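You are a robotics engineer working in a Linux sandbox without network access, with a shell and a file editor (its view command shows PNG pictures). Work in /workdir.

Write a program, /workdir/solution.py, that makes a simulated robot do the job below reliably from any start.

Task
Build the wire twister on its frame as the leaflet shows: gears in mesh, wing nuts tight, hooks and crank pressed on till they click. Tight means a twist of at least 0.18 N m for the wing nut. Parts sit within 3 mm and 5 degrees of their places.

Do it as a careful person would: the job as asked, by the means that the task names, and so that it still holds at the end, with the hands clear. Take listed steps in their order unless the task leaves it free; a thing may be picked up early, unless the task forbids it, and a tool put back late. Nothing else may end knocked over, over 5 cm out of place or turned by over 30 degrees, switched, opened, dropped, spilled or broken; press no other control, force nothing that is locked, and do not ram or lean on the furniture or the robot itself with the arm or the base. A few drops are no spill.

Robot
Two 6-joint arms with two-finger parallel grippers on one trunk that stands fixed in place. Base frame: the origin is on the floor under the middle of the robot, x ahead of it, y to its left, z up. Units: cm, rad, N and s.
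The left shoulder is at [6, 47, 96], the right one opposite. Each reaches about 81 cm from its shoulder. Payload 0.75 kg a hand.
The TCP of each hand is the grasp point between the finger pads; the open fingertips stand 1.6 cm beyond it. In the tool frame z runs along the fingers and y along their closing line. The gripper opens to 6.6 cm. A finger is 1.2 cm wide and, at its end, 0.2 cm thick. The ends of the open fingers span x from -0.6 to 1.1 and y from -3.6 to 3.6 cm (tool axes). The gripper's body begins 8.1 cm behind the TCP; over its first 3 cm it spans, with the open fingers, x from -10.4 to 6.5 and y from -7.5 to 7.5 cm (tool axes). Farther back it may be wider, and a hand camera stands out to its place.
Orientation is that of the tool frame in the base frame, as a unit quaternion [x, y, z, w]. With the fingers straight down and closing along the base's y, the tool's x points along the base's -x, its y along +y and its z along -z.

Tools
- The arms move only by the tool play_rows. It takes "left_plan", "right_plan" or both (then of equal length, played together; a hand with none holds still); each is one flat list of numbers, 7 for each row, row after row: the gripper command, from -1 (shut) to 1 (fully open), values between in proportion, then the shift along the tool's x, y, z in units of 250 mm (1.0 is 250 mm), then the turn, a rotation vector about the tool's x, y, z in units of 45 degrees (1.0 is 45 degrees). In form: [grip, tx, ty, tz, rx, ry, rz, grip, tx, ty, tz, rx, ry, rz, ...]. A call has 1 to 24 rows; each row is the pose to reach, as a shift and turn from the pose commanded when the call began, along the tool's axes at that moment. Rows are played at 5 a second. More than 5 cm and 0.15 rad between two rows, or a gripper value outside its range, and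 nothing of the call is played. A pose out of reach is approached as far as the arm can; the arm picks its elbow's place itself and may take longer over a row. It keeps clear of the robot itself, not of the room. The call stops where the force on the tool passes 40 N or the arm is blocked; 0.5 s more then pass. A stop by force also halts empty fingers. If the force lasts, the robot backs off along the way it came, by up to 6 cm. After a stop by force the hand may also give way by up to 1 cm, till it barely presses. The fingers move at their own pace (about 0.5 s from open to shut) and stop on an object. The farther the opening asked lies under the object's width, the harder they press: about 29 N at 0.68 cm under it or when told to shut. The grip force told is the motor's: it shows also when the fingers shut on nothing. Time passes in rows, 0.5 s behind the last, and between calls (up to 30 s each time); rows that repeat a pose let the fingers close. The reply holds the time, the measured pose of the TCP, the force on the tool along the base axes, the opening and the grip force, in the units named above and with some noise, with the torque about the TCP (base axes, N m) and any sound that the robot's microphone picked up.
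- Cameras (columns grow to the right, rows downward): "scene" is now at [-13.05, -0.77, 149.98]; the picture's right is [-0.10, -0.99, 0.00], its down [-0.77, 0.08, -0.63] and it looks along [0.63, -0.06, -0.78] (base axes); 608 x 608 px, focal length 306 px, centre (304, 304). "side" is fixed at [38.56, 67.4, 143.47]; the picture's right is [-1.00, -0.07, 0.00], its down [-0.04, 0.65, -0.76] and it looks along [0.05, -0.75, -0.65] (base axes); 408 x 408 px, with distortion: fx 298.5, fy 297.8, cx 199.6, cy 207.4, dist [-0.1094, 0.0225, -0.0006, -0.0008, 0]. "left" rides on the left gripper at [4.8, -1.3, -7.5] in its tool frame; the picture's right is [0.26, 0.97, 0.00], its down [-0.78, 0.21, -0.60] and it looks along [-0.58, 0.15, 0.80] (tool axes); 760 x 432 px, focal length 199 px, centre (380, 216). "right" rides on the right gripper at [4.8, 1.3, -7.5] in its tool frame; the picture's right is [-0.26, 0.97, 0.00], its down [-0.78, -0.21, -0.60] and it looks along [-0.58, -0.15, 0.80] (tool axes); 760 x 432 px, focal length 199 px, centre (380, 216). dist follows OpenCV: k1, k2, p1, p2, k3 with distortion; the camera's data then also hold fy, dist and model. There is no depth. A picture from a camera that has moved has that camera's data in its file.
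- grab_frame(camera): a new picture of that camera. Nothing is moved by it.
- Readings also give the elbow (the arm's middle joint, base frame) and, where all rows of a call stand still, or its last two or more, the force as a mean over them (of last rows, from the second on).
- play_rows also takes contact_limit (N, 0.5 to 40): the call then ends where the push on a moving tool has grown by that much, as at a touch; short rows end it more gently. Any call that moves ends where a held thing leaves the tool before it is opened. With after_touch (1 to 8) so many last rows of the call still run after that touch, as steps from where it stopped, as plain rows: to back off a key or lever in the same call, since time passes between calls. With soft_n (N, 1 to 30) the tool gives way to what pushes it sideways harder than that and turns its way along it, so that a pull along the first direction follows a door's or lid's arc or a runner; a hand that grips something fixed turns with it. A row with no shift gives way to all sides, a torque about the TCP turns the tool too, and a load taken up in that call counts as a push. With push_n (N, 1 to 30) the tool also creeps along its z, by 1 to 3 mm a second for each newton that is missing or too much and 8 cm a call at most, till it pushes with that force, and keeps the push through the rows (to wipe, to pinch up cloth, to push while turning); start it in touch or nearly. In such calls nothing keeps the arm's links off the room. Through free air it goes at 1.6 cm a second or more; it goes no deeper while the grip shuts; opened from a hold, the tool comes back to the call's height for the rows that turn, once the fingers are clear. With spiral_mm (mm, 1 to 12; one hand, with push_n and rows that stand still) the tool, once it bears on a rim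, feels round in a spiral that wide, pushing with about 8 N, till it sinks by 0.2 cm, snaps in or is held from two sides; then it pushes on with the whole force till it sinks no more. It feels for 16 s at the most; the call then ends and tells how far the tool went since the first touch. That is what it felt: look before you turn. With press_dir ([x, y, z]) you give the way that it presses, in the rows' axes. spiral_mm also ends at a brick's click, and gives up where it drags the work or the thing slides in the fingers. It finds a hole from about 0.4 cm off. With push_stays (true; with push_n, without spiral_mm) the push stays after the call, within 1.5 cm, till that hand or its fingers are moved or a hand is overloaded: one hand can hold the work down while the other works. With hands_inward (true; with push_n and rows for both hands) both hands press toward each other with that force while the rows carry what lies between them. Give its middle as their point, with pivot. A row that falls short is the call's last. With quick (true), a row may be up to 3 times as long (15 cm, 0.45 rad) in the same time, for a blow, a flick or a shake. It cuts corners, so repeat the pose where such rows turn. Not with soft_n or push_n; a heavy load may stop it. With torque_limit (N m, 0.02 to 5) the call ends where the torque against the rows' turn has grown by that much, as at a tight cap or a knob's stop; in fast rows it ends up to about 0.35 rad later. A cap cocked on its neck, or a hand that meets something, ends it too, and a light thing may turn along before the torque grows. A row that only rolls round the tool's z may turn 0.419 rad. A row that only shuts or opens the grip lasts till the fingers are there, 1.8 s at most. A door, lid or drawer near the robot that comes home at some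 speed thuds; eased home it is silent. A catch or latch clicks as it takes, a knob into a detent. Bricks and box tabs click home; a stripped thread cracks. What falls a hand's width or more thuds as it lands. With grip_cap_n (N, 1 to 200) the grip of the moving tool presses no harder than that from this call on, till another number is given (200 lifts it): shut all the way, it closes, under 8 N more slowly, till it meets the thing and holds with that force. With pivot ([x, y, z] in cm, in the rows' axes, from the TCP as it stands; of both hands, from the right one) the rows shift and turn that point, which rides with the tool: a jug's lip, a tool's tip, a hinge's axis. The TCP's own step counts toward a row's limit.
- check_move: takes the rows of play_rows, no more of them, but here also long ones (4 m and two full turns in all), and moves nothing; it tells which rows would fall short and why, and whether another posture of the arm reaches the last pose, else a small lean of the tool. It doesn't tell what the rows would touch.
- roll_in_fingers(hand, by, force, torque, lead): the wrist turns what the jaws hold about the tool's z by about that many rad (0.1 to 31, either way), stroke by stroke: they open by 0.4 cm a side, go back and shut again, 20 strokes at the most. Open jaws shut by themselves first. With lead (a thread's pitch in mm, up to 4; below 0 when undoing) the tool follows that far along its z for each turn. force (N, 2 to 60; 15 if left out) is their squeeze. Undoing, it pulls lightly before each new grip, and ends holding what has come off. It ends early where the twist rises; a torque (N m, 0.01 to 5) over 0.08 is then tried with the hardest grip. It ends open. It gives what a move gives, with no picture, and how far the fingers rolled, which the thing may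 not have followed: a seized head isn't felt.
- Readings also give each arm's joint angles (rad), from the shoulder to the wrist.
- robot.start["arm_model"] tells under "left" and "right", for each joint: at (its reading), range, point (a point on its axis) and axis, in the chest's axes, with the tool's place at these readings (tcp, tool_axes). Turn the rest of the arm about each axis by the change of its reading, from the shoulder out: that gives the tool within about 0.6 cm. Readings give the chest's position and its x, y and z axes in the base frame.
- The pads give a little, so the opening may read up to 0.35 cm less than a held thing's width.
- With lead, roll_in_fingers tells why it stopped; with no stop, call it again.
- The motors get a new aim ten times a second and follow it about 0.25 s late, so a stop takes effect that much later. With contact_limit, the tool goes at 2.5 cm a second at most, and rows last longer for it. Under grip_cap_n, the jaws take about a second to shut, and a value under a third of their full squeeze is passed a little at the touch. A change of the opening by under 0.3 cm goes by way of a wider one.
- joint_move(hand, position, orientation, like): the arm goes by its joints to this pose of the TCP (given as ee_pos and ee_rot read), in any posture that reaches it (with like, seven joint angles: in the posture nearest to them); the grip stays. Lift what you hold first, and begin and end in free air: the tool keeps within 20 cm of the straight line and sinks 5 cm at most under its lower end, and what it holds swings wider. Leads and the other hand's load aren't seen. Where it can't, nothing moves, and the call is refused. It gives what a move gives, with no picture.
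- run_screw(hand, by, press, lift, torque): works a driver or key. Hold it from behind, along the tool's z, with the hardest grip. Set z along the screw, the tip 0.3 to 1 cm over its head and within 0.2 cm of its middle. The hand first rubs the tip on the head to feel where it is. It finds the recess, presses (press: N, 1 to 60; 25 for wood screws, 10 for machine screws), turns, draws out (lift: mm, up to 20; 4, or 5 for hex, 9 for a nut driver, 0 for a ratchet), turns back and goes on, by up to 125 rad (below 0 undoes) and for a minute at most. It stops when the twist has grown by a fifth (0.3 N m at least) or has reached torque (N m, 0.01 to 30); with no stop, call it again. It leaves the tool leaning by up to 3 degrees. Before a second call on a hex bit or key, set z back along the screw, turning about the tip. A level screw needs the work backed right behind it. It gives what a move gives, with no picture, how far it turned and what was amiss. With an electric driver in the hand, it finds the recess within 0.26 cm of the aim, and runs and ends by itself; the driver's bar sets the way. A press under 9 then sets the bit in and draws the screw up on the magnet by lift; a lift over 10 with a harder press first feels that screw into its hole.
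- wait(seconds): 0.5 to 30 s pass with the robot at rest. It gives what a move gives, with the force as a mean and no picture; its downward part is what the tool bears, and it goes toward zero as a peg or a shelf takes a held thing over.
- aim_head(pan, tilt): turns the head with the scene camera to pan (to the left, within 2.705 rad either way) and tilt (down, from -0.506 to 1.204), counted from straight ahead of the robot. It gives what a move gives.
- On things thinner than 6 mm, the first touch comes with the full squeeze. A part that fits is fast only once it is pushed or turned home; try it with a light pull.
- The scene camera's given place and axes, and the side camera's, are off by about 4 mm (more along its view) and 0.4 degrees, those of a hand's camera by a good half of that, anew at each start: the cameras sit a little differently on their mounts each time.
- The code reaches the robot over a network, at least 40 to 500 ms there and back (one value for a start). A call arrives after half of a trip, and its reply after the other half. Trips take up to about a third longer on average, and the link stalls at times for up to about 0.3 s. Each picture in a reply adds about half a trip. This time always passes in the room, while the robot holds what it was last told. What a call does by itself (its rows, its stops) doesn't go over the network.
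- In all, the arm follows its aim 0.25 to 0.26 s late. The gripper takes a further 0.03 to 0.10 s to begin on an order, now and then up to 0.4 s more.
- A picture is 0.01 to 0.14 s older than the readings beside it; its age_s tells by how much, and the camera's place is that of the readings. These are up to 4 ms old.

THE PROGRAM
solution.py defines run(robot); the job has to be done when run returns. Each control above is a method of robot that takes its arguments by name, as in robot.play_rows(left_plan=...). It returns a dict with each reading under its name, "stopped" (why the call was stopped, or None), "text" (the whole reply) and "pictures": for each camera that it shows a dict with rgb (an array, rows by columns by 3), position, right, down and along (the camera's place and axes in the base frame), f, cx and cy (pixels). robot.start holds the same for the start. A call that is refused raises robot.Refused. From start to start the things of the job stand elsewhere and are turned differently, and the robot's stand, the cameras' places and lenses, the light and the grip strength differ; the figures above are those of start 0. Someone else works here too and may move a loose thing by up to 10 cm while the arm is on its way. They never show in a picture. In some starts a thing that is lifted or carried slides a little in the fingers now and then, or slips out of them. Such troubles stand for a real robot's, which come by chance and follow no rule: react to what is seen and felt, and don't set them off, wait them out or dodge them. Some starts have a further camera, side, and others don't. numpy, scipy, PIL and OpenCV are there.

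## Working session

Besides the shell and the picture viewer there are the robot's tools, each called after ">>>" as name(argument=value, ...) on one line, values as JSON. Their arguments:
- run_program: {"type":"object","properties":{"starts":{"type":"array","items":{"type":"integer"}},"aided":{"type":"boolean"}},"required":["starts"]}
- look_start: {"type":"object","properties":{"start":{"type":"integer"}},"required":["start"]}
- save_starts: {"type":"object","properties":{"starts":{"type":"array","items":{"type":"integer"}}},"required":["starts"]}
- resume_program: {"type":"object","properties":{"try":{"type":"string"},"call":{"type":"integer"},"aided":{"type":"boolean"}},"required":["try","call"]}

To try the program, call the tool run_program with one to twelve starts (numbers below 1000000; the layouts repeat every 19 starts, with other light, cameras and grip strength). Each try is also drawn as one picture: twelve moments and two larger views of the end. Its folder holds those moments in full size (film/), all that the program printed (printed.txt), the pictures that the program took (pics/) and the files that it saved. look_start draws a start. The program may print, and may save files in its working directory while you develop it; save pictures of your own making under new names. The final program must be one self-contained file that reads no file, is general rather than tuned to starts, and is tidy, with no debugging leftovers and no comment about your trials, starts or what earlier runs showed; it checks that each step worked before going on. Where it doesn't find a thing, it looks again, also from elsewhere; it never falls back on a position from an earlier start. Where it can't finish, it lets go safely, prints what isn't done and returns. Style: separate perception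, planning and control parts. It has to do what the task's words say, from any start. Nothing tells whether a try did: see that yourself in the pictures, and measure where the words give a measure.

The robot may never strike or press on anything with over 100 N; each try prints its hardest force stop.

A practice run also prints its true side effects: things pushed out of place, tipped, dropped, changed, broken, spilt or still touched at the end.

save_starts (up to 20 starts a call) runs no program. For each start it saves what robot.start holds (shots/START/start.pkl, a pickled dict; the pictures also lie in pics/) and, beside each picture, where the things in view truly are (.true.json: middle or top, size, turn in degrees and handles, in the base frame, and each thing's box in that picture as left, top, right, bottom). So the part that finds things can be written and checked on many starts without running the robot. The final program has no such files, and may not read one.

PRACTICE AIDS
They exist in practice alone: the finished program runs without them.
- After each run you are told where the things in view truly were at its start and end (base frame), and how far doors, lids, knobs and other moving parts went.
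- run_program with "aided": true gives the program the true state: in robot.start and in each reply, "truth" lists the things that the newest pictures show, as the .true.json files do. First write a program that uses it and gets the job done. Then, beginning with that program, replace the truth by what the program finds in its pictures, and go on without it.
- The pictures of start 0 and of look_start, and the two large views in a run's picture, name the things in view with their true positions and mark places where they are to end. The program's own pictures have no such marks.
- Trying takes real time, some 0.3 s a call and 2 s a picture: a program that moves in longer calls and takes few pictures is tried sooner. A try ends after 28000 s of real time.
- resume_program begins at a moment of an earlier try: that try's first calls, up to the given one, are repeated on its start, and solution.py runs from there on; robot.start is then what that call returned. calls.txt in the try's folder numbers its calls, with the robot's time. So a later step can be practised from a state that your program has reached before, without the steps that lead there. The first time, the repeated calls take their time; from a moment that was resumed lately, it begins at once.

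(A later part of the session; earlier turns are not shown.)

```bash
cd /workdir; cat src/d_vision.py src/e_calib.py
```

```text
# ======================================================================================
# Perception: pictures, and shapes fitted to their edges
# ======================================================================================

def camera_pose(picture):
    left, _, right = np.linalg.svd(np.column_stack([picture["right"], picture["down"], picture["along"]]))
    return pose(picture["position"], left @ right)


class View:
    """A picture, the pose of its camera, and which of its pixels show the room."""

    def __init__(self, picture, camera):
        self.camera = camera
        self.focal, self.centre = picture["f"], np.array([picture["cx"], picture["cy"]])
        self.image = cv2.GaussianBlur(np.asarray(picture["rgb"], np.float32), (0, 0), 0.6)
        self.free = np.zeros(self.image.shape[:2], np.float32)
        self.free[3:-3, 3:-3] = 1
        self._gradients, self.colours = {}, None

    def pixels(self, local):
        """Pixels of points that are given in the camera's axes."""
        return self.focal * local[..., :2] / np.maximum(local[..., 2:], 0.3) + self.centre

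    def project(self, points):
        return self.pixels(apply(inverse(self.camera), points))

    def normals(self, points, tangents):
        """Pixels and unit normals of edge points that are given in the camera's axes."""
        pixels = self.pixels(points)
        along = unit(self.pixels(points + 0.01 * tangents) - pixels)
        return pixels, along[..., ::-1] * [1, -1]

    @staticmethod
    def sample(image, pixels):
        flat = np.clip(pixels.reshape(-1, 2) - 0.5, -9, 9999).astype(np.float32)
        grid = np.resize(flat, (len(flat) // 1024 + 1, 1024, 2))
        values = cv2.remap(image, grid, None, cv2.INTER_LINEAR, borderMode=cv2.BORDER_REPLICATE)
        return values.reshape(-1, *image.shape[2:])[:len(flat)].reshape(pixels.shape[:-1] + image.shape[2:])

    def shows(self, pixels):
        return self.sample(self.free, pixels) > 0.9

    def hide(self, hulls, margin=2):
        """Blanks out convex bodies, given by their corners in the camera's axes."""
        for hull in hulls:
            outline = cv2.convexHull(np.clip(self.pixels(hull), -5000, 5000).round().astype(np.int32))
            cv2.fillConvexPoly(self.free, outline, 0)
            cv2.polylines(self.free, [outline], True, 0, 2 * margin)

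    def edge_evidence(self, pixels, normals, blur=0.0):
        """From -1 to 1: whether edges with these normals pass through these pixels."""
        if blur not in self._gradients:
            dx, dy = (cv2.Sobel(self.image, -1, *order, scale=1 / 8) for order in ((1, 0), (0, 1)))
            tensor = np.dstack([(dx * dx - dy * dy).sum(2), 2 * (dx * dy).sum(2), (dx * dx + dy * dy).sum(2)])
            tensor = cv2.GaussianBlur(tensor, (0, 0), blur) if blur else tensor
            floor = (3 + 0.03 * cv2.blur(self.image.mean(2), (9, 9))) ** 2
            self._gradients[blur] = np.ascontiguousarray(tensor[..., :2] / (tensor[..., 2] + floor)[..., None])
        double = self.sample(self._gradients[blur], pixels)
        nx, ny = normals[..., 0], normals[..., 1]
        return double[..., 0] * (nx * nx - ny * ny) + double[..., 1] * 2 * nx * ny

    def nearest_edges(self, pixels, normals, reach):
        """Along each normal the best edge within reach (px): its pixel, and a weight from 0 to 1."""
        steps = np.arange(-reach - 1, reach + 1.01, 0.5)
        profile = self.sample(self.image, pixels[:, None] + steps[:, None] * normals[:, None])
        slope = np.linalg.norm(profile[:, 2:] - profile[:, :-2], axis=2)
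        before, peak, after = slope[:, :-2], slope[:, 1:-1], slope[:, 2:]
        steps = steps[2:-2]
        merit = np.sqrt(peak) * np.exp(-0.5 * (steps / reach) ** 2) * (peak >= before) * (peak >= after)
        best = np.arange(len(pixels)), merit.argmax(1)
        fraction = (before - after)[best] / np.minimum((before - 2 * peak + after)[best], -1e-6)
        found = pixels + (steps[best[1]] + 0.25 * np.clip(fraction, -1, 1))[:, None] * normals
        weight = (merit[best] > 0) * ramp(self.edge_evidence(found, normals), 0.15, 0.7)
        return found, normals, weight * self.shows(found) * self.shows(pixels)


def seen_contour(shape, placed):
    """The contour of a shape that is placed so in a camera's axes, in those axes."""
    points, tangents = shape.contour(inverse(placed)[:3, 3])
    return apply(placed, points), tangents @ placed[:3, :3].T


def edge_scores(shape, view, place, shifts, blur=0.0, count=400):
    """How well the shape's edges agree with the picture, for each shift (base axes) of its place."""
    to_camera = inverse(view.camera)
    points, tangents = seen_contour(shape, to_camera @ place)
    stride = len(points) // count + 1
    points, tangents = points[::stride], tangents[::stride]
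    pixels, normals = view.normals(points + (shifts @ to_camera[:3, :3].T)[:, None], tangents)
    shown = view.shows(pixels)
    total = np.sum(view.edge_evidence(pixels, normals, blur) * shown, axis=1)
    return total / np.maximum(shown.sum(1), 0.5 * len(points) + 1)


def edge_score(shape, view, place):
    return edge_scores(shape, view, place, np.zeros((1, 3)))[0]


def square_grid(reach, step, axes=np.eye(3)[:2]):
    ticks = np.arange(-int(reach / step), int(reach / step) + 1) * step
    return np.array(list(itertools.product(ticks, repeat=len(axes)))) @ np.array(axes)


def best_place(shape, view, place, shifts, turns=(0,), blur=1.0):
    """The score and pose of the best among these shifts, and these turns about its own z."""
    best = -1, place
    for angle in turns:
        turned = place @ pose(rotation=about_z(angle))
        scores = edge_scores(shape, view, turned, shifts, blur, 160)
        if scores.max() > best[0]:
            best = scores.max(), shifted(turned, shifts[scores.argmax()])
    return best


def fit_edges(sights, placements, spread, start=None, reaches=(3, 2, 1.5), noise=1.0):
    """Fits parameters so that the edges of shapes fall on the edges in pictures.

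    sights lists (shape, view); placements(parameters) gives each one's pose in its camera's axes.
    Each parameter is expected within its spread of zero.
    """
    spread = np.array(spread, float)
    values = np.zeros(len(spread)) if start is None else np.array(start, float)
    for reach in reaches:
        matches = []
        for (shape, view), placed in zip(sights, placements(values)):
            points, tangents = shape.contour(inverse(placed)[:3, 3])
            pixels, normals = view.normals(apply(placed, points), tangents @ placed[:3, :3].T)
            matches.append((view, points) + view.nearest_edges(pixels, normals, reach))

        def misses(trial):
            return np.concatenate([np.sum((view.pixels(apply(placed, points)) - found) * normals, axis=1)
                                   for (view, points, found, normals, _), placed in zip(matches, placements(trial))])

        weights = np.concatenate([match[4] for match in matches]) / noise ** 2
        miss = misses(values)
        slopes = np.column_stack([(misses(values + step) - miss) / 1e-3 for step in np.diag(spread * 1e-3)])
        change = np.zeros(len(spread))
        for tolerance in reach * np.array([0.8, 0.5, 0.3, 0.25, 0.25]):
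            weighted = slopes.T * (weights / (1 + ((miss + slopes @ change) / tolerance) ** 2))
            change = np.linalg.solve(weighted @ slopes + np.eye(len(spread)), -weighted @ miss - values / spread)
        values = values + change * spread
    return values


def fit_place(shape, views, place, spread, reaches=(3, 2, 1.5)):
    """The pose near the given one that suits the pictures; spread is for shift and turn."""
    def placements(change):
        return [inverse(view.camera) @ nudged(place, change) for view in views]
    return nudged(place, fit_edges([(shape, view) for view in views], placements, spread, reaches=reaches))


# ======================================================================================
# Perception: where the hand and its camera truly are
# ======================================================================================

class ArmModel:
    """Turns an arm's readings into true poses. Its errors are found from pictures of the frame."""
    # Joint zeros, yield of three joints under weight, shift and turn of the camera, shift of the base.
    SPREAD = np.r_[[0.01] * 3, [0.05] * 3, 0.01, 0.02, 0.05, [0.3] * 3, [0.005] * 3, [0.15] * 3]

    def __init__(self, side):
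        self.side = side
        self.errors = np.zeros(len(self.SPREAD))
        self.mounts = []

    def correction(self, joints, errors=None):
        """The motion that takes the tool from where it is read to where it is."""
        errors = self.errors if errors is None else errors
        true = joints + errors[:6]
        true[[1, 2, 4]] += errors[6:9] * gravity_levers(joints)[[1, 2, 4]]
        return shifted(forward(self.side, true), errors[15:18]) @ inverse(forward(self.side, joints))

    def mount_error(self, errors=None):
        return nudged(np.eye(4), (self.errors if errors is None else errors)[9:15])

    def mount(self, errors=None):
        """The camera's pose in the tool's axes."""
        first = self.mounts[0]
        mean = nudged(first, np.median([difference(mount, first) for mount in self.mounts], axis=0))
        return mean @ self.mount_error(errors)

    def camera(self, joints, given, errors=None):
        return self.correction(joints, errors) @ given @ self.mount_error(errors)

    def joints_for(self, tool, rounds=3):
        """The joint readings at which the tool truly has this pose."""
        joints = solve_joints(self.side, tool)
        for _ in range(rounds):
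            joints = solve_joints(self.side, inverse(self.correction(joints)) @ tool)
        return joints


@dataclass
class Shot:
    """A picture from a hand's camera, with the readings that it was taken at."""
    model: ArmModel
    picture: dict
    joints: np.ndarray
    opening: float

    def camera(self, errors=None):
        return self.model.camera(self.joints, camera_pose(self.picture), errors)

    def tool(self):
        return self.camera() @ inverse(self.model.mount())

    def view(self):
        view = View(self.picture, self.camera())
        view.hide([apply(inverse(self.model.mount()), hull) for hull in hand_hulls(self.opening)])
        return view


class Calibration:
    """Fits the errors of both arms, and the pose of the frame, to pictures of the bare frame."""

    def __init__(self, models, frame):
        self.models, self.first_guess, self.frame = models, frame, frame
        self.sightings = []

    def fit_fingers(self, shot):
        """Finds the camera's shift on its mount from where it sees the open fingers."""
        model, shape = shot.model, finger_shape(shot.opening)
        view = View(shot.picture, model.mount())
        _, place = best_place(shape, view, np.eye(4), square_grid(0.75, 0.075, np.eye(3)))
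        place = fit_place(shape, [view], place, [0.3] * 3 + [1e-4] * 3)
        if edge_score(shape, view, place) > 0.6:
            model.errors[9:12] -= view.camera[:3, :3].T @ place[:3, 3]

    def add(self, shot):
        """Takes in a picture if it shows the frame, and brings that arm's errors roughly in line."""
        view = shot.view()
        earlier = [(other, seen) for other, seen in self.sightings if other.model is shot.model]
        reach = 4.5 if len(earlier) < 2 else 2.0
        _, place = best_place(FRAME, view, self.frame, square_grid(reach, 0.2), np.arange(-9, 10, 3) * DEG, 2.0)
        place = fit_place(FRAME, [view], place, [1, 1, 1, 0.05, 0.05, 0.05], (6, 4, 3, 2, 2))
        if edge_score(FRAME, view, place) < 0.65:
            return False
        self.sightings.append((shot, inverse(view.camera) @ place))
        probes, start = ring(5, 0, 4), shot.model.errors.copy()
        spread = ArmModel.SPREAD * np.where(np.arange(len(start)) // 3 == 3, 0.1, 1)
        expected = np.where(np.arange(len(start)) // 3 == 3, start, 0)

        def misses(errors):
            apart = [apply(other.camera(errors) @ seen, probes) - apply(self.frame, probes)
                     for other, seen in earlier + self.sightings[-1:]]
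            return np.r_[np.ravel(apart) / 0.1, (errors - expected) / spread]

        shot.model.errors = least_squares(misses, start, x_scale=spread, max_nfev=8).x
        return True

    def finish(self):
        """Fits everything to all the edges at once; returns the worst agreement of a picture."""
        shots = [shot for shot, _ in self.sightings]
        views = [shot.view() for shot in shots]
        sights = ([(FRAME, view) for view in views]
                  + [(finger_shape(shot.opening), View(shot.picture, np.eye(4))) for shot in shots[::2]])

        def split(values):
            errors = dict(zip(self.models, values[:-4].reshape(len(self.models), -1)))
            return errors, nudged(self.first_guess, np.r_[values[-4:-1], 0, 0, values[-1]])

        def placements(values):
            errors, frame = split(values)
            mounts = {model: inverse(model.mount(errors[model])) for model in self.models}
            return ([inverse(shot.camera(errors[shot.model])) @ frame for shot in shots]
                    + [mounts[shot.model] for shot in shots[::2]])

        spread = np.r_[np.tile(ArmModel.SPREAD, len(self.models)), 1, 1, 0.2, 0.05]
        start = np.concatenate([model.errors for model in self.models] + [np.zeros(4)])
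        errors, self.frame = split(fit_edges(sights, placements, spread, start, (4, 3, 2, 2, 1.5), noise=2.0))
        for model in self.models:
            model.errors = errors[model]
        return min(edge_score(FRAME, shot.view(), self.frame) for shot in shots)
```

```bash
cd /workdir; cat src/f_search.py src/g_planning.py
```

```text
# ======================================================================================
# Perception: finding things
# ======================================================================================

def colour_maps(view):
    """How much each pixel is of each colour, judged against the green of the table."""
    if view.colours is None:
        logs = np.log(view.image + 8)
        warm, cool, light = logs[..., 0] - logs[..., 1], logs[..., 2] - logs[..., 1], logs.mean(2)
        green = (warm < -0.08) & (warm > -0.5) & (np.abs(cool + 0.05) < 0.2) & (light > 3.9) & (view.free > 0)
        usual = [np.median(layer[green]) if green.sum() > 500 else default
                 for layer, default in ((warm, -0.22), (cool, -0.07), (light, 4.9))]
        warm, cool, light = warm - usual[0], cool - usual[1], light - usual[2]
        small = cv2.resize(view.image, None, fx=0.25, fy=0.25, interpolation=cv2.INTER_AREA).astype(np.uint8)
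        ground = np.log(cv2.resize(cv2.medianBlur(small, 21), light.shape[::-1]).astype(np.float32) + 8)
        glare = ramp(view.image[..., 1], 215, 240)
        grey = ramp(warm, 0.06, 0.14) * ramp(-warm, -0.55, -0.4) * ramp(cool, -0.1, 0) * ramp(-cool, -0.45, -0.3)
        view.colours = {
            "blue": ramp(cool - warm, 0.3, 0.6),
            "red": ramp(warm, 0.55, 0.85) * ramp(cool, -0.7, -0.45),
            "yellow": ramp(-cool, 0.22, 0.55) * ramp(warm, 0, 0.12) * ramp(-warm, -0.9, -0.65),
            "black": ramp(-light, 0.35, 0.75) * ramp(-np.abs(warm - 0.15), -0.45, -0.3) * ramp(cool, -0.3, -0.1),
            "white": ramp(light, -0.3, 0) * ramp(warm, 0.05, 0.13) * ramp(cool, -0.06, 0.02) * ramp(-warm, -0.5, -0.35),
            "pale": ramp(light, 0, 0.2) * ramp(warm, 0.05, 0.15) * ramp(cool, -0.45, -0.25),
            "table": ramp(-np.hypot(warm, cool), -0.2, -0.1),
            "steel": (ramp(np.linalg.norm(logs - ground, axis=2) + np.abs(warm), 0.12, 0.4)
                      * ramp(-np.hypot(warm - 0.12, cool - 0.03), -0.45, -0.28))}
        view.colours["black"] = np.maximum(view.colours["black"], grey * ramp(-light, -0.2, 0))
        view.colours["brass"] = np.maximum(view.colours["yellow"], 0.8 * glare)
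    return view.colours


def colour_map(view, name):
    """A colour's map; "not red" and the like stand for any other colour."""
    maps = colour_maps(view)
    return 1 - maps[name[4:]] if name.startswith("not ") else maps[name]


def paint_score(shape, view, place):
    """From 0 to 1: how well the colours suit the shape at this place."""
    score = 1.0
    for name, points in shape.paint.items():
        pixels = view.project(apply(place, points))
        shown = view.shows(pixels)
        score *= np.sum(view.sample(colour_map(view, name), pixels) * shown) / max(shown.sum(), 0.5 * len(shown))
    return score


def paint_map(shape, view, spots):
    """How well the shape's two rings of colour suit, for each spot of a level grid."""
    scores, step = 1.0, spots[1, 0, 0] - spots[0, 0, 0]
    for name, points in list(shape.paint.items())[:2]:
        pixels = view.project(spots + points[0, 2] * UP)
        shown = view.shows(pixels).astype(np.float32)
        cells = np.round(points[:, :2] / step).astype(int)
        kernel = np.zeros((2 * np.abs(cells).max() + 1,) * 2, np.float32)
        np.add.at(kernel, tuple((cells + len(kernel) // 2).T), 1 / len(cells))
        total, share = (cv2.filter2D(layer, -1, kernel) for layer in (view.sample(colour_map(view, name), pixels) * shown, shown))
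        scores = scores * total / np.maximum(share, 0.5)
    return cv2.GaussianBlur(scores, (0, 0), 1.0)


@dataclass
class Find:
    score: float
    place: np.ndarray


def turns_of(shape, step=0.25):
    """The turns at which the shape looks different, so close that its rim moves by about this step."""
    size = np.abs(np.vstack([points for points, _ in shape.edges])[:, :2]).max()
    count = int(shape.period * size / (step + 0.2 * step * size)) + 1
    return np.arange(count) * shape.period / count


def rate(shape, view, place, floor=0.0):
    """About 1 where the picture shows the shape at this place; its colours count at least the floor."""
    return max(edge_score(shape, view, place), 0) * np.sqrt(max(paint_score(shape, view, place), floor)) / shape.clarity


def pixel_grid(view, place, reach):
    return square_grid(reach, max(0.1, 1.2 * np.linalg.norm(place[:3, 3] - view.camera[:3, 3]) / view.focal))


def locate(shape, view, place, reach, turns=(0,), floor=0.5):
    """The best upright place of the shape within this reach of the given one, at its height."""
    _, place = best_place(shape, view, place, pixel_grid(view, place, reach), turns)
    place = fit_place(shape, [view], place, [0.3, 0.3, 0.01, 0.002, 0.002, 0.1 if shape.period else 1e-4], (2, 2, 1.5))
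    return Find(rate(shape, view, place, floor), place)


def sight_frame(shape, view, place, reach, swing=6 * DEG):
    """Where the view shows the frame, which is expected at this place and may be off by the reach."""
    spread = [0.15, 0.15, 1e-3, 1e-4, 1e-4, 0.01]
    turns = np.arange(-swing, swing + DEG, 2 * DEG)
    _, afar = best_place(shape, view, place, square_grid(reach, 0.15 + 0.02 * reach), turns, 1.5 + 0.1 * reach)
    near, far = (fit_place(shape, [view], start, spread, (4, 3, 2, 1.5)) for start in (place, afar))
    near, far = (Find(edge_score(shape, view, found), found) for found in (near, far))
    return far if far.score > near.score + 0.06 else near


def sight_held(shape, view, tool, held, doubt):
    """Where the view shows a part that the tool held so; a slide between the pads must outweigh the doubt."""
    expected, yaw = tool @ held, 0.03 if shape.period else 1e-4
    near = fit_place(shape, [view], expected, [0.1, 0.1, 0.03, 0.002, 0.002, yaw], (1.5, 1.5))
    slides = square_grid(0.8, 0.07, [np.cross(tool[:3, 1], UP), UP]) - 0.4 * UP
    far = fit_place(shape, [view], best_place(shape, view, expected, slides, blur=0.8)[1],
                    [0.1, 0.1, 0.15, 0.02, 0.02, yaw], (2, 1.5, 1.5))
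    near_score, far_score = (edge_score(shape, view, place) for place in (near, far))
    return Find(far_score, far) if far_score > near_score + doubt else Find(near_score, between(expected, near, 0.5))


def sight_seated(kind, view, seat):
    """Where the view shows a part that is in its seat, with some play, or sits higher up on the seat's axis."""
    shape = kind.shape
    turns = (0,) if kind is COVERS else turns_of(shape, 0.15)
    _, place = best_place(shape, view, seat, np.outer(np.arange(-0.1, kind.depth + 0.3, 0.05), UP), turns)
    place = fit_place(shape, [view], place, [0.03, 0.03, 0.2, 0.002, 0.002, 0.1 if shape.period else 1e-4], (2, 1.5))
    on_axis = Find(rate(shape, view, place, 0.5), place)
    if kind is NUTS:
        return on_axis
    seated = locate(shape, view, seat, 0.3, turns)
    return on_axis if on_axis.score > seated.score + 0.15 else seated


def bench_grid(height, step):
    return np.stack(np.meshgrid(*(np.arange(*span, step) for span in BENCH), [height], indexing="ij"), -1)[:, :, 0]


def search(shape, view, height, radius, count, spare=12):
    """Upright things of this shape that stand at this height near the camera, the best first.

    So many are expected, and so many spare patches of their colour are tried as well.
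    """
    spots = bench_grid(height, 0.25)
    scores = paint_map(shape, view, spots) * (np.linalg.norm(spots[..., :2] - view.camera[:2, 3], axis=-1) < radius)
    peaks = np.argwhere((scores >= cv2.dilate(scores, np.ones((9, 9)))) & (scores > 0.15))
    hints = []
    for peak in sorted(map(tuple, peaks), key=lambda peak: -scores[peak])[:count + spare]:
        start, core = pose(spots[peak]), shape.core or shape
        score, place = best_place(core, view, start, pixel_grid(view, start, shape.slack), turns_of(core))
        hints.append(Find(score * np.sqrt(scores[peak]), place))
    hints = [hint for hint in distinct(hints)[:count + 1] if hint.score > 0.08]
    return distinct([locate(shape, view, hint.place, 0.3, turns_of(shape) if shape.core else (0,), 0.0) for hint in hints])


def distinct(finds, gap=1.5):
    kept = []
    for find in sorted(finds, key=lambda find: -find.score):
        if all(spacing(find.place, other.place) > gap for other in kept):
            kept.append(find)
    return kept


def sight_parts(view, bench, kinds):
    """The loose parts of these kinds that the view seems to show."""
    return [Part(kind, find.place, find.score) for kind in kinds
            for find in search(kind.shape, view, bench.table + kind.rest, 32, bench.wanted(kind))
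            if find.score > 0.5 and bench.may_lie_at(kind, find.place)]


def take_stock(sighted, bench):
    """Gives each spot to the kind that suits it best, and keeps as many parts as are wanted."""
    parts = distinct(sighted, 2.2)
    return [part for kind in KINDS for part in [part for part in parts if part.kind is kind][:bench.wanted(kind)]]


def bare_table(view, spots, radius):
    """For each spot on the table, the share of its surroundings that is seen to be bare."""
    pixels = view.project(spots[:, None] + np.vstack([ring(radius * share, 0, 12) for share in (0.25, 0.6, 1)]))
    return np.mean((view.sample(colour_maps(view)["table"], pixels) > 0.5) & view.shows(pixels), axis=1)


# ======================================================================================
# Planning: which hand holds a part, and how
# ======================================================================================

SPARE_OPENING = 1.3
FORK_HEIGHT = 0.8
GRIPPER_BODY = np.array([(x, y, -8.1) for x in (-10.4, -5, 0, 3) for y in np.linspace(-7.5, 7.5, 9)]
                        + [(6.5, y, -8.1) for y in np.linspace(-3.5, 3.5, 5)])
FINGER_SKIN = np.array([a + (b - a) * share for hull in FINGER_HULLS[:2] for a, b in itertools.combinations(hull, 2)
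                        for share in (0, 0.25, 0.5, 0.75, 1)])
FINGER_SKIN = np.unique(np.round(FINGER_SKIN / 0.2), axis=0) * 0.2


def posture_cost(model, tool):
    """Nothing for an easy posture, more near a limit or a straight wrist, infinite out of reach."""
    joints = model.joints_for(tool, 1)
    room = min((joints[2] - 0.53) / 0.2, (1.2 - joints[1]) / 0.08, (joints[4] - 0.2) / 0.25,
               (1.75 - joints[4]) / 0.2, (1.9 - abs(joints[3])) / 0.6, (2.8 - abs(joints[5])) / 0.5)
    return np.inf if room < 0 else (1 - min(room, 1)) ** 2


def pillars_at(place, pillars):
    """Rows of x, y, radius and top of upright cylinders, taken from a thing's axes to the base's."""
    return np.array([np.r_[apply(place, (x, y, 0))[:2], radius, place[2, 3] + height] for x, y, radius, height in pillars])


def pillars_of(parts):
    return np.vstack([np.zeros((0, 4))] + [pillars_at(part.place, part.kind.pillars) for part in parts])


def gaps(points, pillars):
    """For each point the distance to the nearest of these cylinders."""
    beside = np.linalg.norm(points[:, None, :2] - pillars[:, :2], axis=-1) - pillars[:, 2]
    return np.maximum(beside, points[:, 2:] - pillars[:, 3]).min(axis=1, initial=np.inf)


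def clearance(tool, opening, pillars):
    """The least distance between the hand and these cylinders."""
    pillars = pillars[np.linalg.norm(pillars[:, :2] - tool[:2, 3], axis=1) < 16 + pillars[:, 2]]
    points = apply(tool, np.vstack(on_fingers(FINGER_SKIN, opening) + [GRIPPER_BODY]))
    return gaps(points[points[:, 2] < pillars[:, 3].max(initial=0) + 2], pillars).min(initial=np.inf)


def grasp_pose(kind, position, azimuth, tilt):
    """The tool's pose with the pads on the axis of an upright part that stands at this position."""
    rotation = hand_rotation(azimuth, tilt)
    lowest = FINGER_TIP[1]
    on_axis = FINGER_TIP[:2].mean(0) + [0.3 * np.sin(tilt), 0, 0]
    offset = np.r_[-(rotation @ on_axis)[:2], kind.tips - (rotation @ lowest)[2]]
    return pose(position + offset, rotation)


def grasp_cost(model, kind, position, azimuth, tilt, pillars, snags):
    """The hand must keep off the pillars, and had better keep off the snags, which are only roughly known."""
    tool = grasp_pose(kind, position, azimuth, tilt)
    cost = posture_cost(model, tool)
    if np.isfinite(cost):
        cost = max(cost, posture_cost(model, raised(tool, 6)))
    if not np.isfinite(cost):
        return cost
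    room, rough_room = (clearance(tool, kind.width + SPARE_OPENING, rows) for rows in (pillars, snags))
    if room < 0.15:
        return np.inf
    return (cost + 2 * (1 - min(room, 1)) ** 2 + 2 * ramp(-rough_room, -0.7, 1.0)
            + 0.1 * wrap(azimuth - bearing(model.side, position)) ** 2)


def azimuth_pairs(side, part, goal, keyed):
    """Azimuths of the hand where it takes the part, and where it sets it down (turned as the goal, if keyed)."""
    kind, here, there = part.kind, bearing(side, part.place[:3, 3]), bearing(side, goal[:3, 3])
    if kind.sideways is None:
        picks = here + np.arange(-90, 91, 10) * DEG
    else:
        along = here + wrap(yaw_of(part.place) + kind.facing - here, np.pi)
        picks = np.unique(np.add.outer(along + np.pi * np.arange(-1, 2), kind.sideways * np.arange(-1, 2)))
    for pick in picks[np.abs(picks - here) < 125 * DEG]:
        places = there + np.arange(-60, 61, 10) * DEG
        if keyed:
            period = kind.shape.period
            places = there + wrap(pick + yaw_of(goal) - yaw_of(part.place) - there, period) + period * np.arange(-2, 3)
        yield from ((pick, place) for place in places[np.abs(places - there) < 125 * DEG])


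@dataclass
class Transfer:
    """How a hand takes a part and sets it down."""
    part: Part
    side: str
    tilt: float
    pick_turn: float  # the hand's azimuth, counted from the part's x
    place_azimuth: float
    keyed: bool  # whether the part has to end turned as its goal is
    cost: float
    held: np.ndarray = None  # the part's pose in the tool's axes, once it is gripped

    def grasp(self):
        place = self.part.place
        return grasp_pose(self.part.kind, place[:3, 3], yaw_of(place) + self.pick_turn, self.tilt)

    def arrival(self, goal):
        """The goal, turned as the held part is to arrive there."""
        kind = self.part.kind
        yaw = yaw_of(grasp_pose(kind, goal[:3, 3], self.place_azimuth, self.tilt) @ self.held)
        return pose(goal[:3, 3], about_z(yaw + (wrap(yaw_of(goal) - yaw, kind.shape.period) if self.keyed else 0)))


def plan_transfer(model, bench, part, goal, keyed, swing, best=None):
    """The cheapest way for this arm to bring the part to the goal, and to turn it there by the swing.

    If it has none that is cheaper than the best so far, that one is returned.
    """
    pillars, ends = bench.pillars(part.place, goal), (part.place, goal)
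    snags = [bench.snags_at(place) for place in ends]

    @functools.cache
    def rounded_cost(end, degrees, tilt):
        return grasp_cost(model, part.kind, ends[end][:3, 3], degrees * DEG, tilt, pillars, snags[end])

    def cost(end, azimuth, tilt):
        return rounded_cost(end, 2 * round(azimuth / (2 * DEG)), tilt)

    pairs = list(azimuth_pairs(model.side, part, goal, keyed))
    for tilt in np.arange(0, 46, 3) * DEG:
        for pick, place in pairs:
            limit, total = best.cost if best else np.inf, 2.5 * tilt ** 2
            if total < limit:
                total += max(cost(1, place, tilt), cost(1, place - swing, tilt))
            if total < limit:
                total += cost(0, pick, tilt)
            if total < limit:
                best = Transfer(part, model.side, tilt, pick - yaw_of(part.place), place, keyed, total)
    return best


def best_transfer(models, bench, parts, goal, keyed, swing=0.0):
    """The cheapest transfer of one of these parts to the goal by one of these arms, or None."""
    best = None
    for part, model in sorted(itertools.product(parts, models), key=lambda pair: span(pair[1].side, pair[0].place)):
        best = plan_transfer(model, bench, part, goal, keyed, swing, best)
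    return best


def plan_relay(giver, taker, bench, kind, spots, goal, keyed):
    """A transfer by the one arm, and its goal: the spot from which the other arm best takes the part on."""
    options, oblong = [], kind.sideways is not None
    for spot, turned in itertools.product(spots, (0, 30 * DEG, -30 * DEG) if oblong else (0,)):
        stop = spot.place @ pose(rotation=about_z(bearing(taker.side, spot.place[:3, 3]) + turned - kind.facing))
        second = plan_transfer(taker, bench, Part(kind, stop), goal, keyed, kind.swing)
        first = second and best_transfer([giver], bench, bench.stock(kind), stop, oblong or keyed)
        if first:
            options.append((first.cost + second.cost - 0.1 * min(spot.score, 6), first, stop))
        if len(options) == 8:
            break
    if not options:
        raise Setback(f"there is no way to pass a {kind.shape.name} to the {taker.side} hand")
    return min(options, key=lambda option: option[0])[1:]


def fork_pose(position, azimuth, tilt, roll):
    """The tool's pose with its fingertips on either side of a wing nut's hub, rolled clockwise by so much."""
    leaning = hand_rotation(azimuth, tilt)
    rotation = leaning @ about_z(roll)
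    between_tips = position + FORK_HEIGHT * UP - 0.6 * np.sin(tilt) * leaning[:, 0]
    return pose(between_tips - rotation @ FINGER_TIP[:2].mean(0), rotation)


def fork_tilt(model, position, limit):
    """The least tilt at which this arm works at ease on a wing nut, or None."""
    for tilt in np.arange(0, limit + DEG, 3 * DEG):
        if posture_cost(model, fork_pose(position, bearing(model.side, position), tilt, 0)) == 0:
            return tilt
    return None


def working_place(models, bench, slot):
    """Where to slide the frame, sideways over free table, for a hand to stand nearly upright on this wing nut."""
    position, others = apply(bench.frame, (*slot.spot, slot.height)), np.vstack([bench.stands, pillars_of(bench.loose)])
    options = []
    for model in models:
        way = np.array([0, np.sign(SHOULDERS[model.side][1]), 0])
        far = next((far for far in range(26) if fork_tilt(model, position + far * way, 15 * DEG) is not None), None)
        if far is not None:
            swept = np.vstack([bench.board()[:, :3] * LEVEL + share * far * way for share in (0.5, 1)])
            crowded = far > 0 and gaps(swept, others).min() < 1.5
            options.append((crowded, far, shifted(bench.frame, (far + (far > 0)) * way)))
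    if not options:
        raise Setback(f"the {slot.name} is out of reach")
    return min(options, key=lambda option: option[:2])[2]


def within_reach(model, tool):
    """The pose, drawn in toward the shoulder as far as need be."""
    inward = unit((SHOULDERS[model.side] - tool[:3, 3]) * LEVEL)
    for _ in range(30):
        joints = model.joints_for(tool)
        if joints[2] > 0.55 and joints[1] < 1.19:
            break
        tool = shifted(tool, 0.6 * inward)
    return tool


def viewing_pose(model, target, rotation, distance):
    """A pose from which the camera sees the target just below the fingertips."""
    camera = model.mount()
    ray = camera[:3, :3] @ unit(np.array([0, -0.33, 1]))
    return within_reach(model, pose(target - rotation @ (camera[:3, 3] + distance * ray), rotation))


class Bench:
    """What is known of the frame, of the parts on it (placed in its axes) and of the loose parts."""

    def __init__(self):
        self.frame, self.table = None, TABLE_HEIGHT
        self.loose, self.built = [], {}
        self.stale = True  # whether the loose parts have to be looked for anew
        self.mistaken = []  # parts that a close look did not bear out
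        self.stands = np.zeros((0, 4))  # rough cylinders for the rack and the tray
        self.bumps = np.zeros((0, 4))  # rough cylinders where the fingers have met something

    def stock(self, kind):
        return [part for part in self.loose if part.kind is kind]

    def wanted(self, kind):
        return kind.count - sum(slot.kind is kind for slot in self.built)

    def lacks(self, kind):
        return len(self.stock(kind)) < self.wanted(kind)

    def fitted(self, kind):
        return next(part for part in self.built.values() if part.kind is kind)

    def shape(self):
        return assembly_shape(self.built.values())

    def may_lie_at(self, kind, place):
        x, y, _ = (inverse(self.frame) @ place)[:3, 3]
        doubts = sum(part.kind is kind and spacing(part.place, place) < 1 for part in self.mistaken)
        return (abs(x) > 7.0 or abs(y + 1.5) > 9.2) and doubts < 2

    def set_stock(self, parts):
        self.loose, self.stale = parts, False
        stands = [(*part.place[:2, 3], part.kind.stand, part.place[2, 3] + part.kind.depth)
                  for part in parts if part.kind.stand]
        self.stands = np.vstack([self.stands, np.reshape(stands, (-1, 4))])

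    def seat(self, slot):
        """The place of the slot's part in the frame's axes; a gear is turned to mesh with the large one."""
        yaw = 0.0
        if slot.kind in MESHING:
            toward = np.arctan2(slot.spot[1], slot.spot[0])
            phase = (yaw_of(self.fitted(LARGE_GEARS).place) - toward) / LARGE_GEAR.period
            yaw = toward + np.pi + (0.5 - phase) * slot.kind.shape.period
        return pose((*slot.spot, slot.height), about_z(yaw))

    def pillars(self, *clear):
        """The cylinders that all known things fill, but for those at these places."""
        def stays(spot):
            return all(np.linalg.norm(spot - place[:2, 3]) > 0.5 for place in clear)

        parts = self.loose + [Part(part.kind, self.frame @ part.place) for part in self.built.values()]
        studs = pillars_at(self.frame, [(x, y, 0.4, STUD_HEIGHT) for x, y in STUDS.values()])
        return np.vstack([stud for stud in studs if stays(stud[:2])]
                         + [pillars_of([part for part in parts if stays(part.place[:2, 3])])])

    def board(self):
        """Rough cylinders for the frame's board."""
        return pillars_at(self.frame, slab(*BOARD_SIDES, 0))

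    def snags_at(self, place):
        """The rough cylinders that matter to a hand that holds a part at this place."""
        on_table = place[2, 3] < self.table + 0.35
        return np.vstack([self.bumps] + [self.stands, self.board()] * int(on_table))

    def safe_height(self):
        """For the TCP: over everything, with a part hanging below it."""
        return self.pillars()[:, 3].max() + 6.5
```

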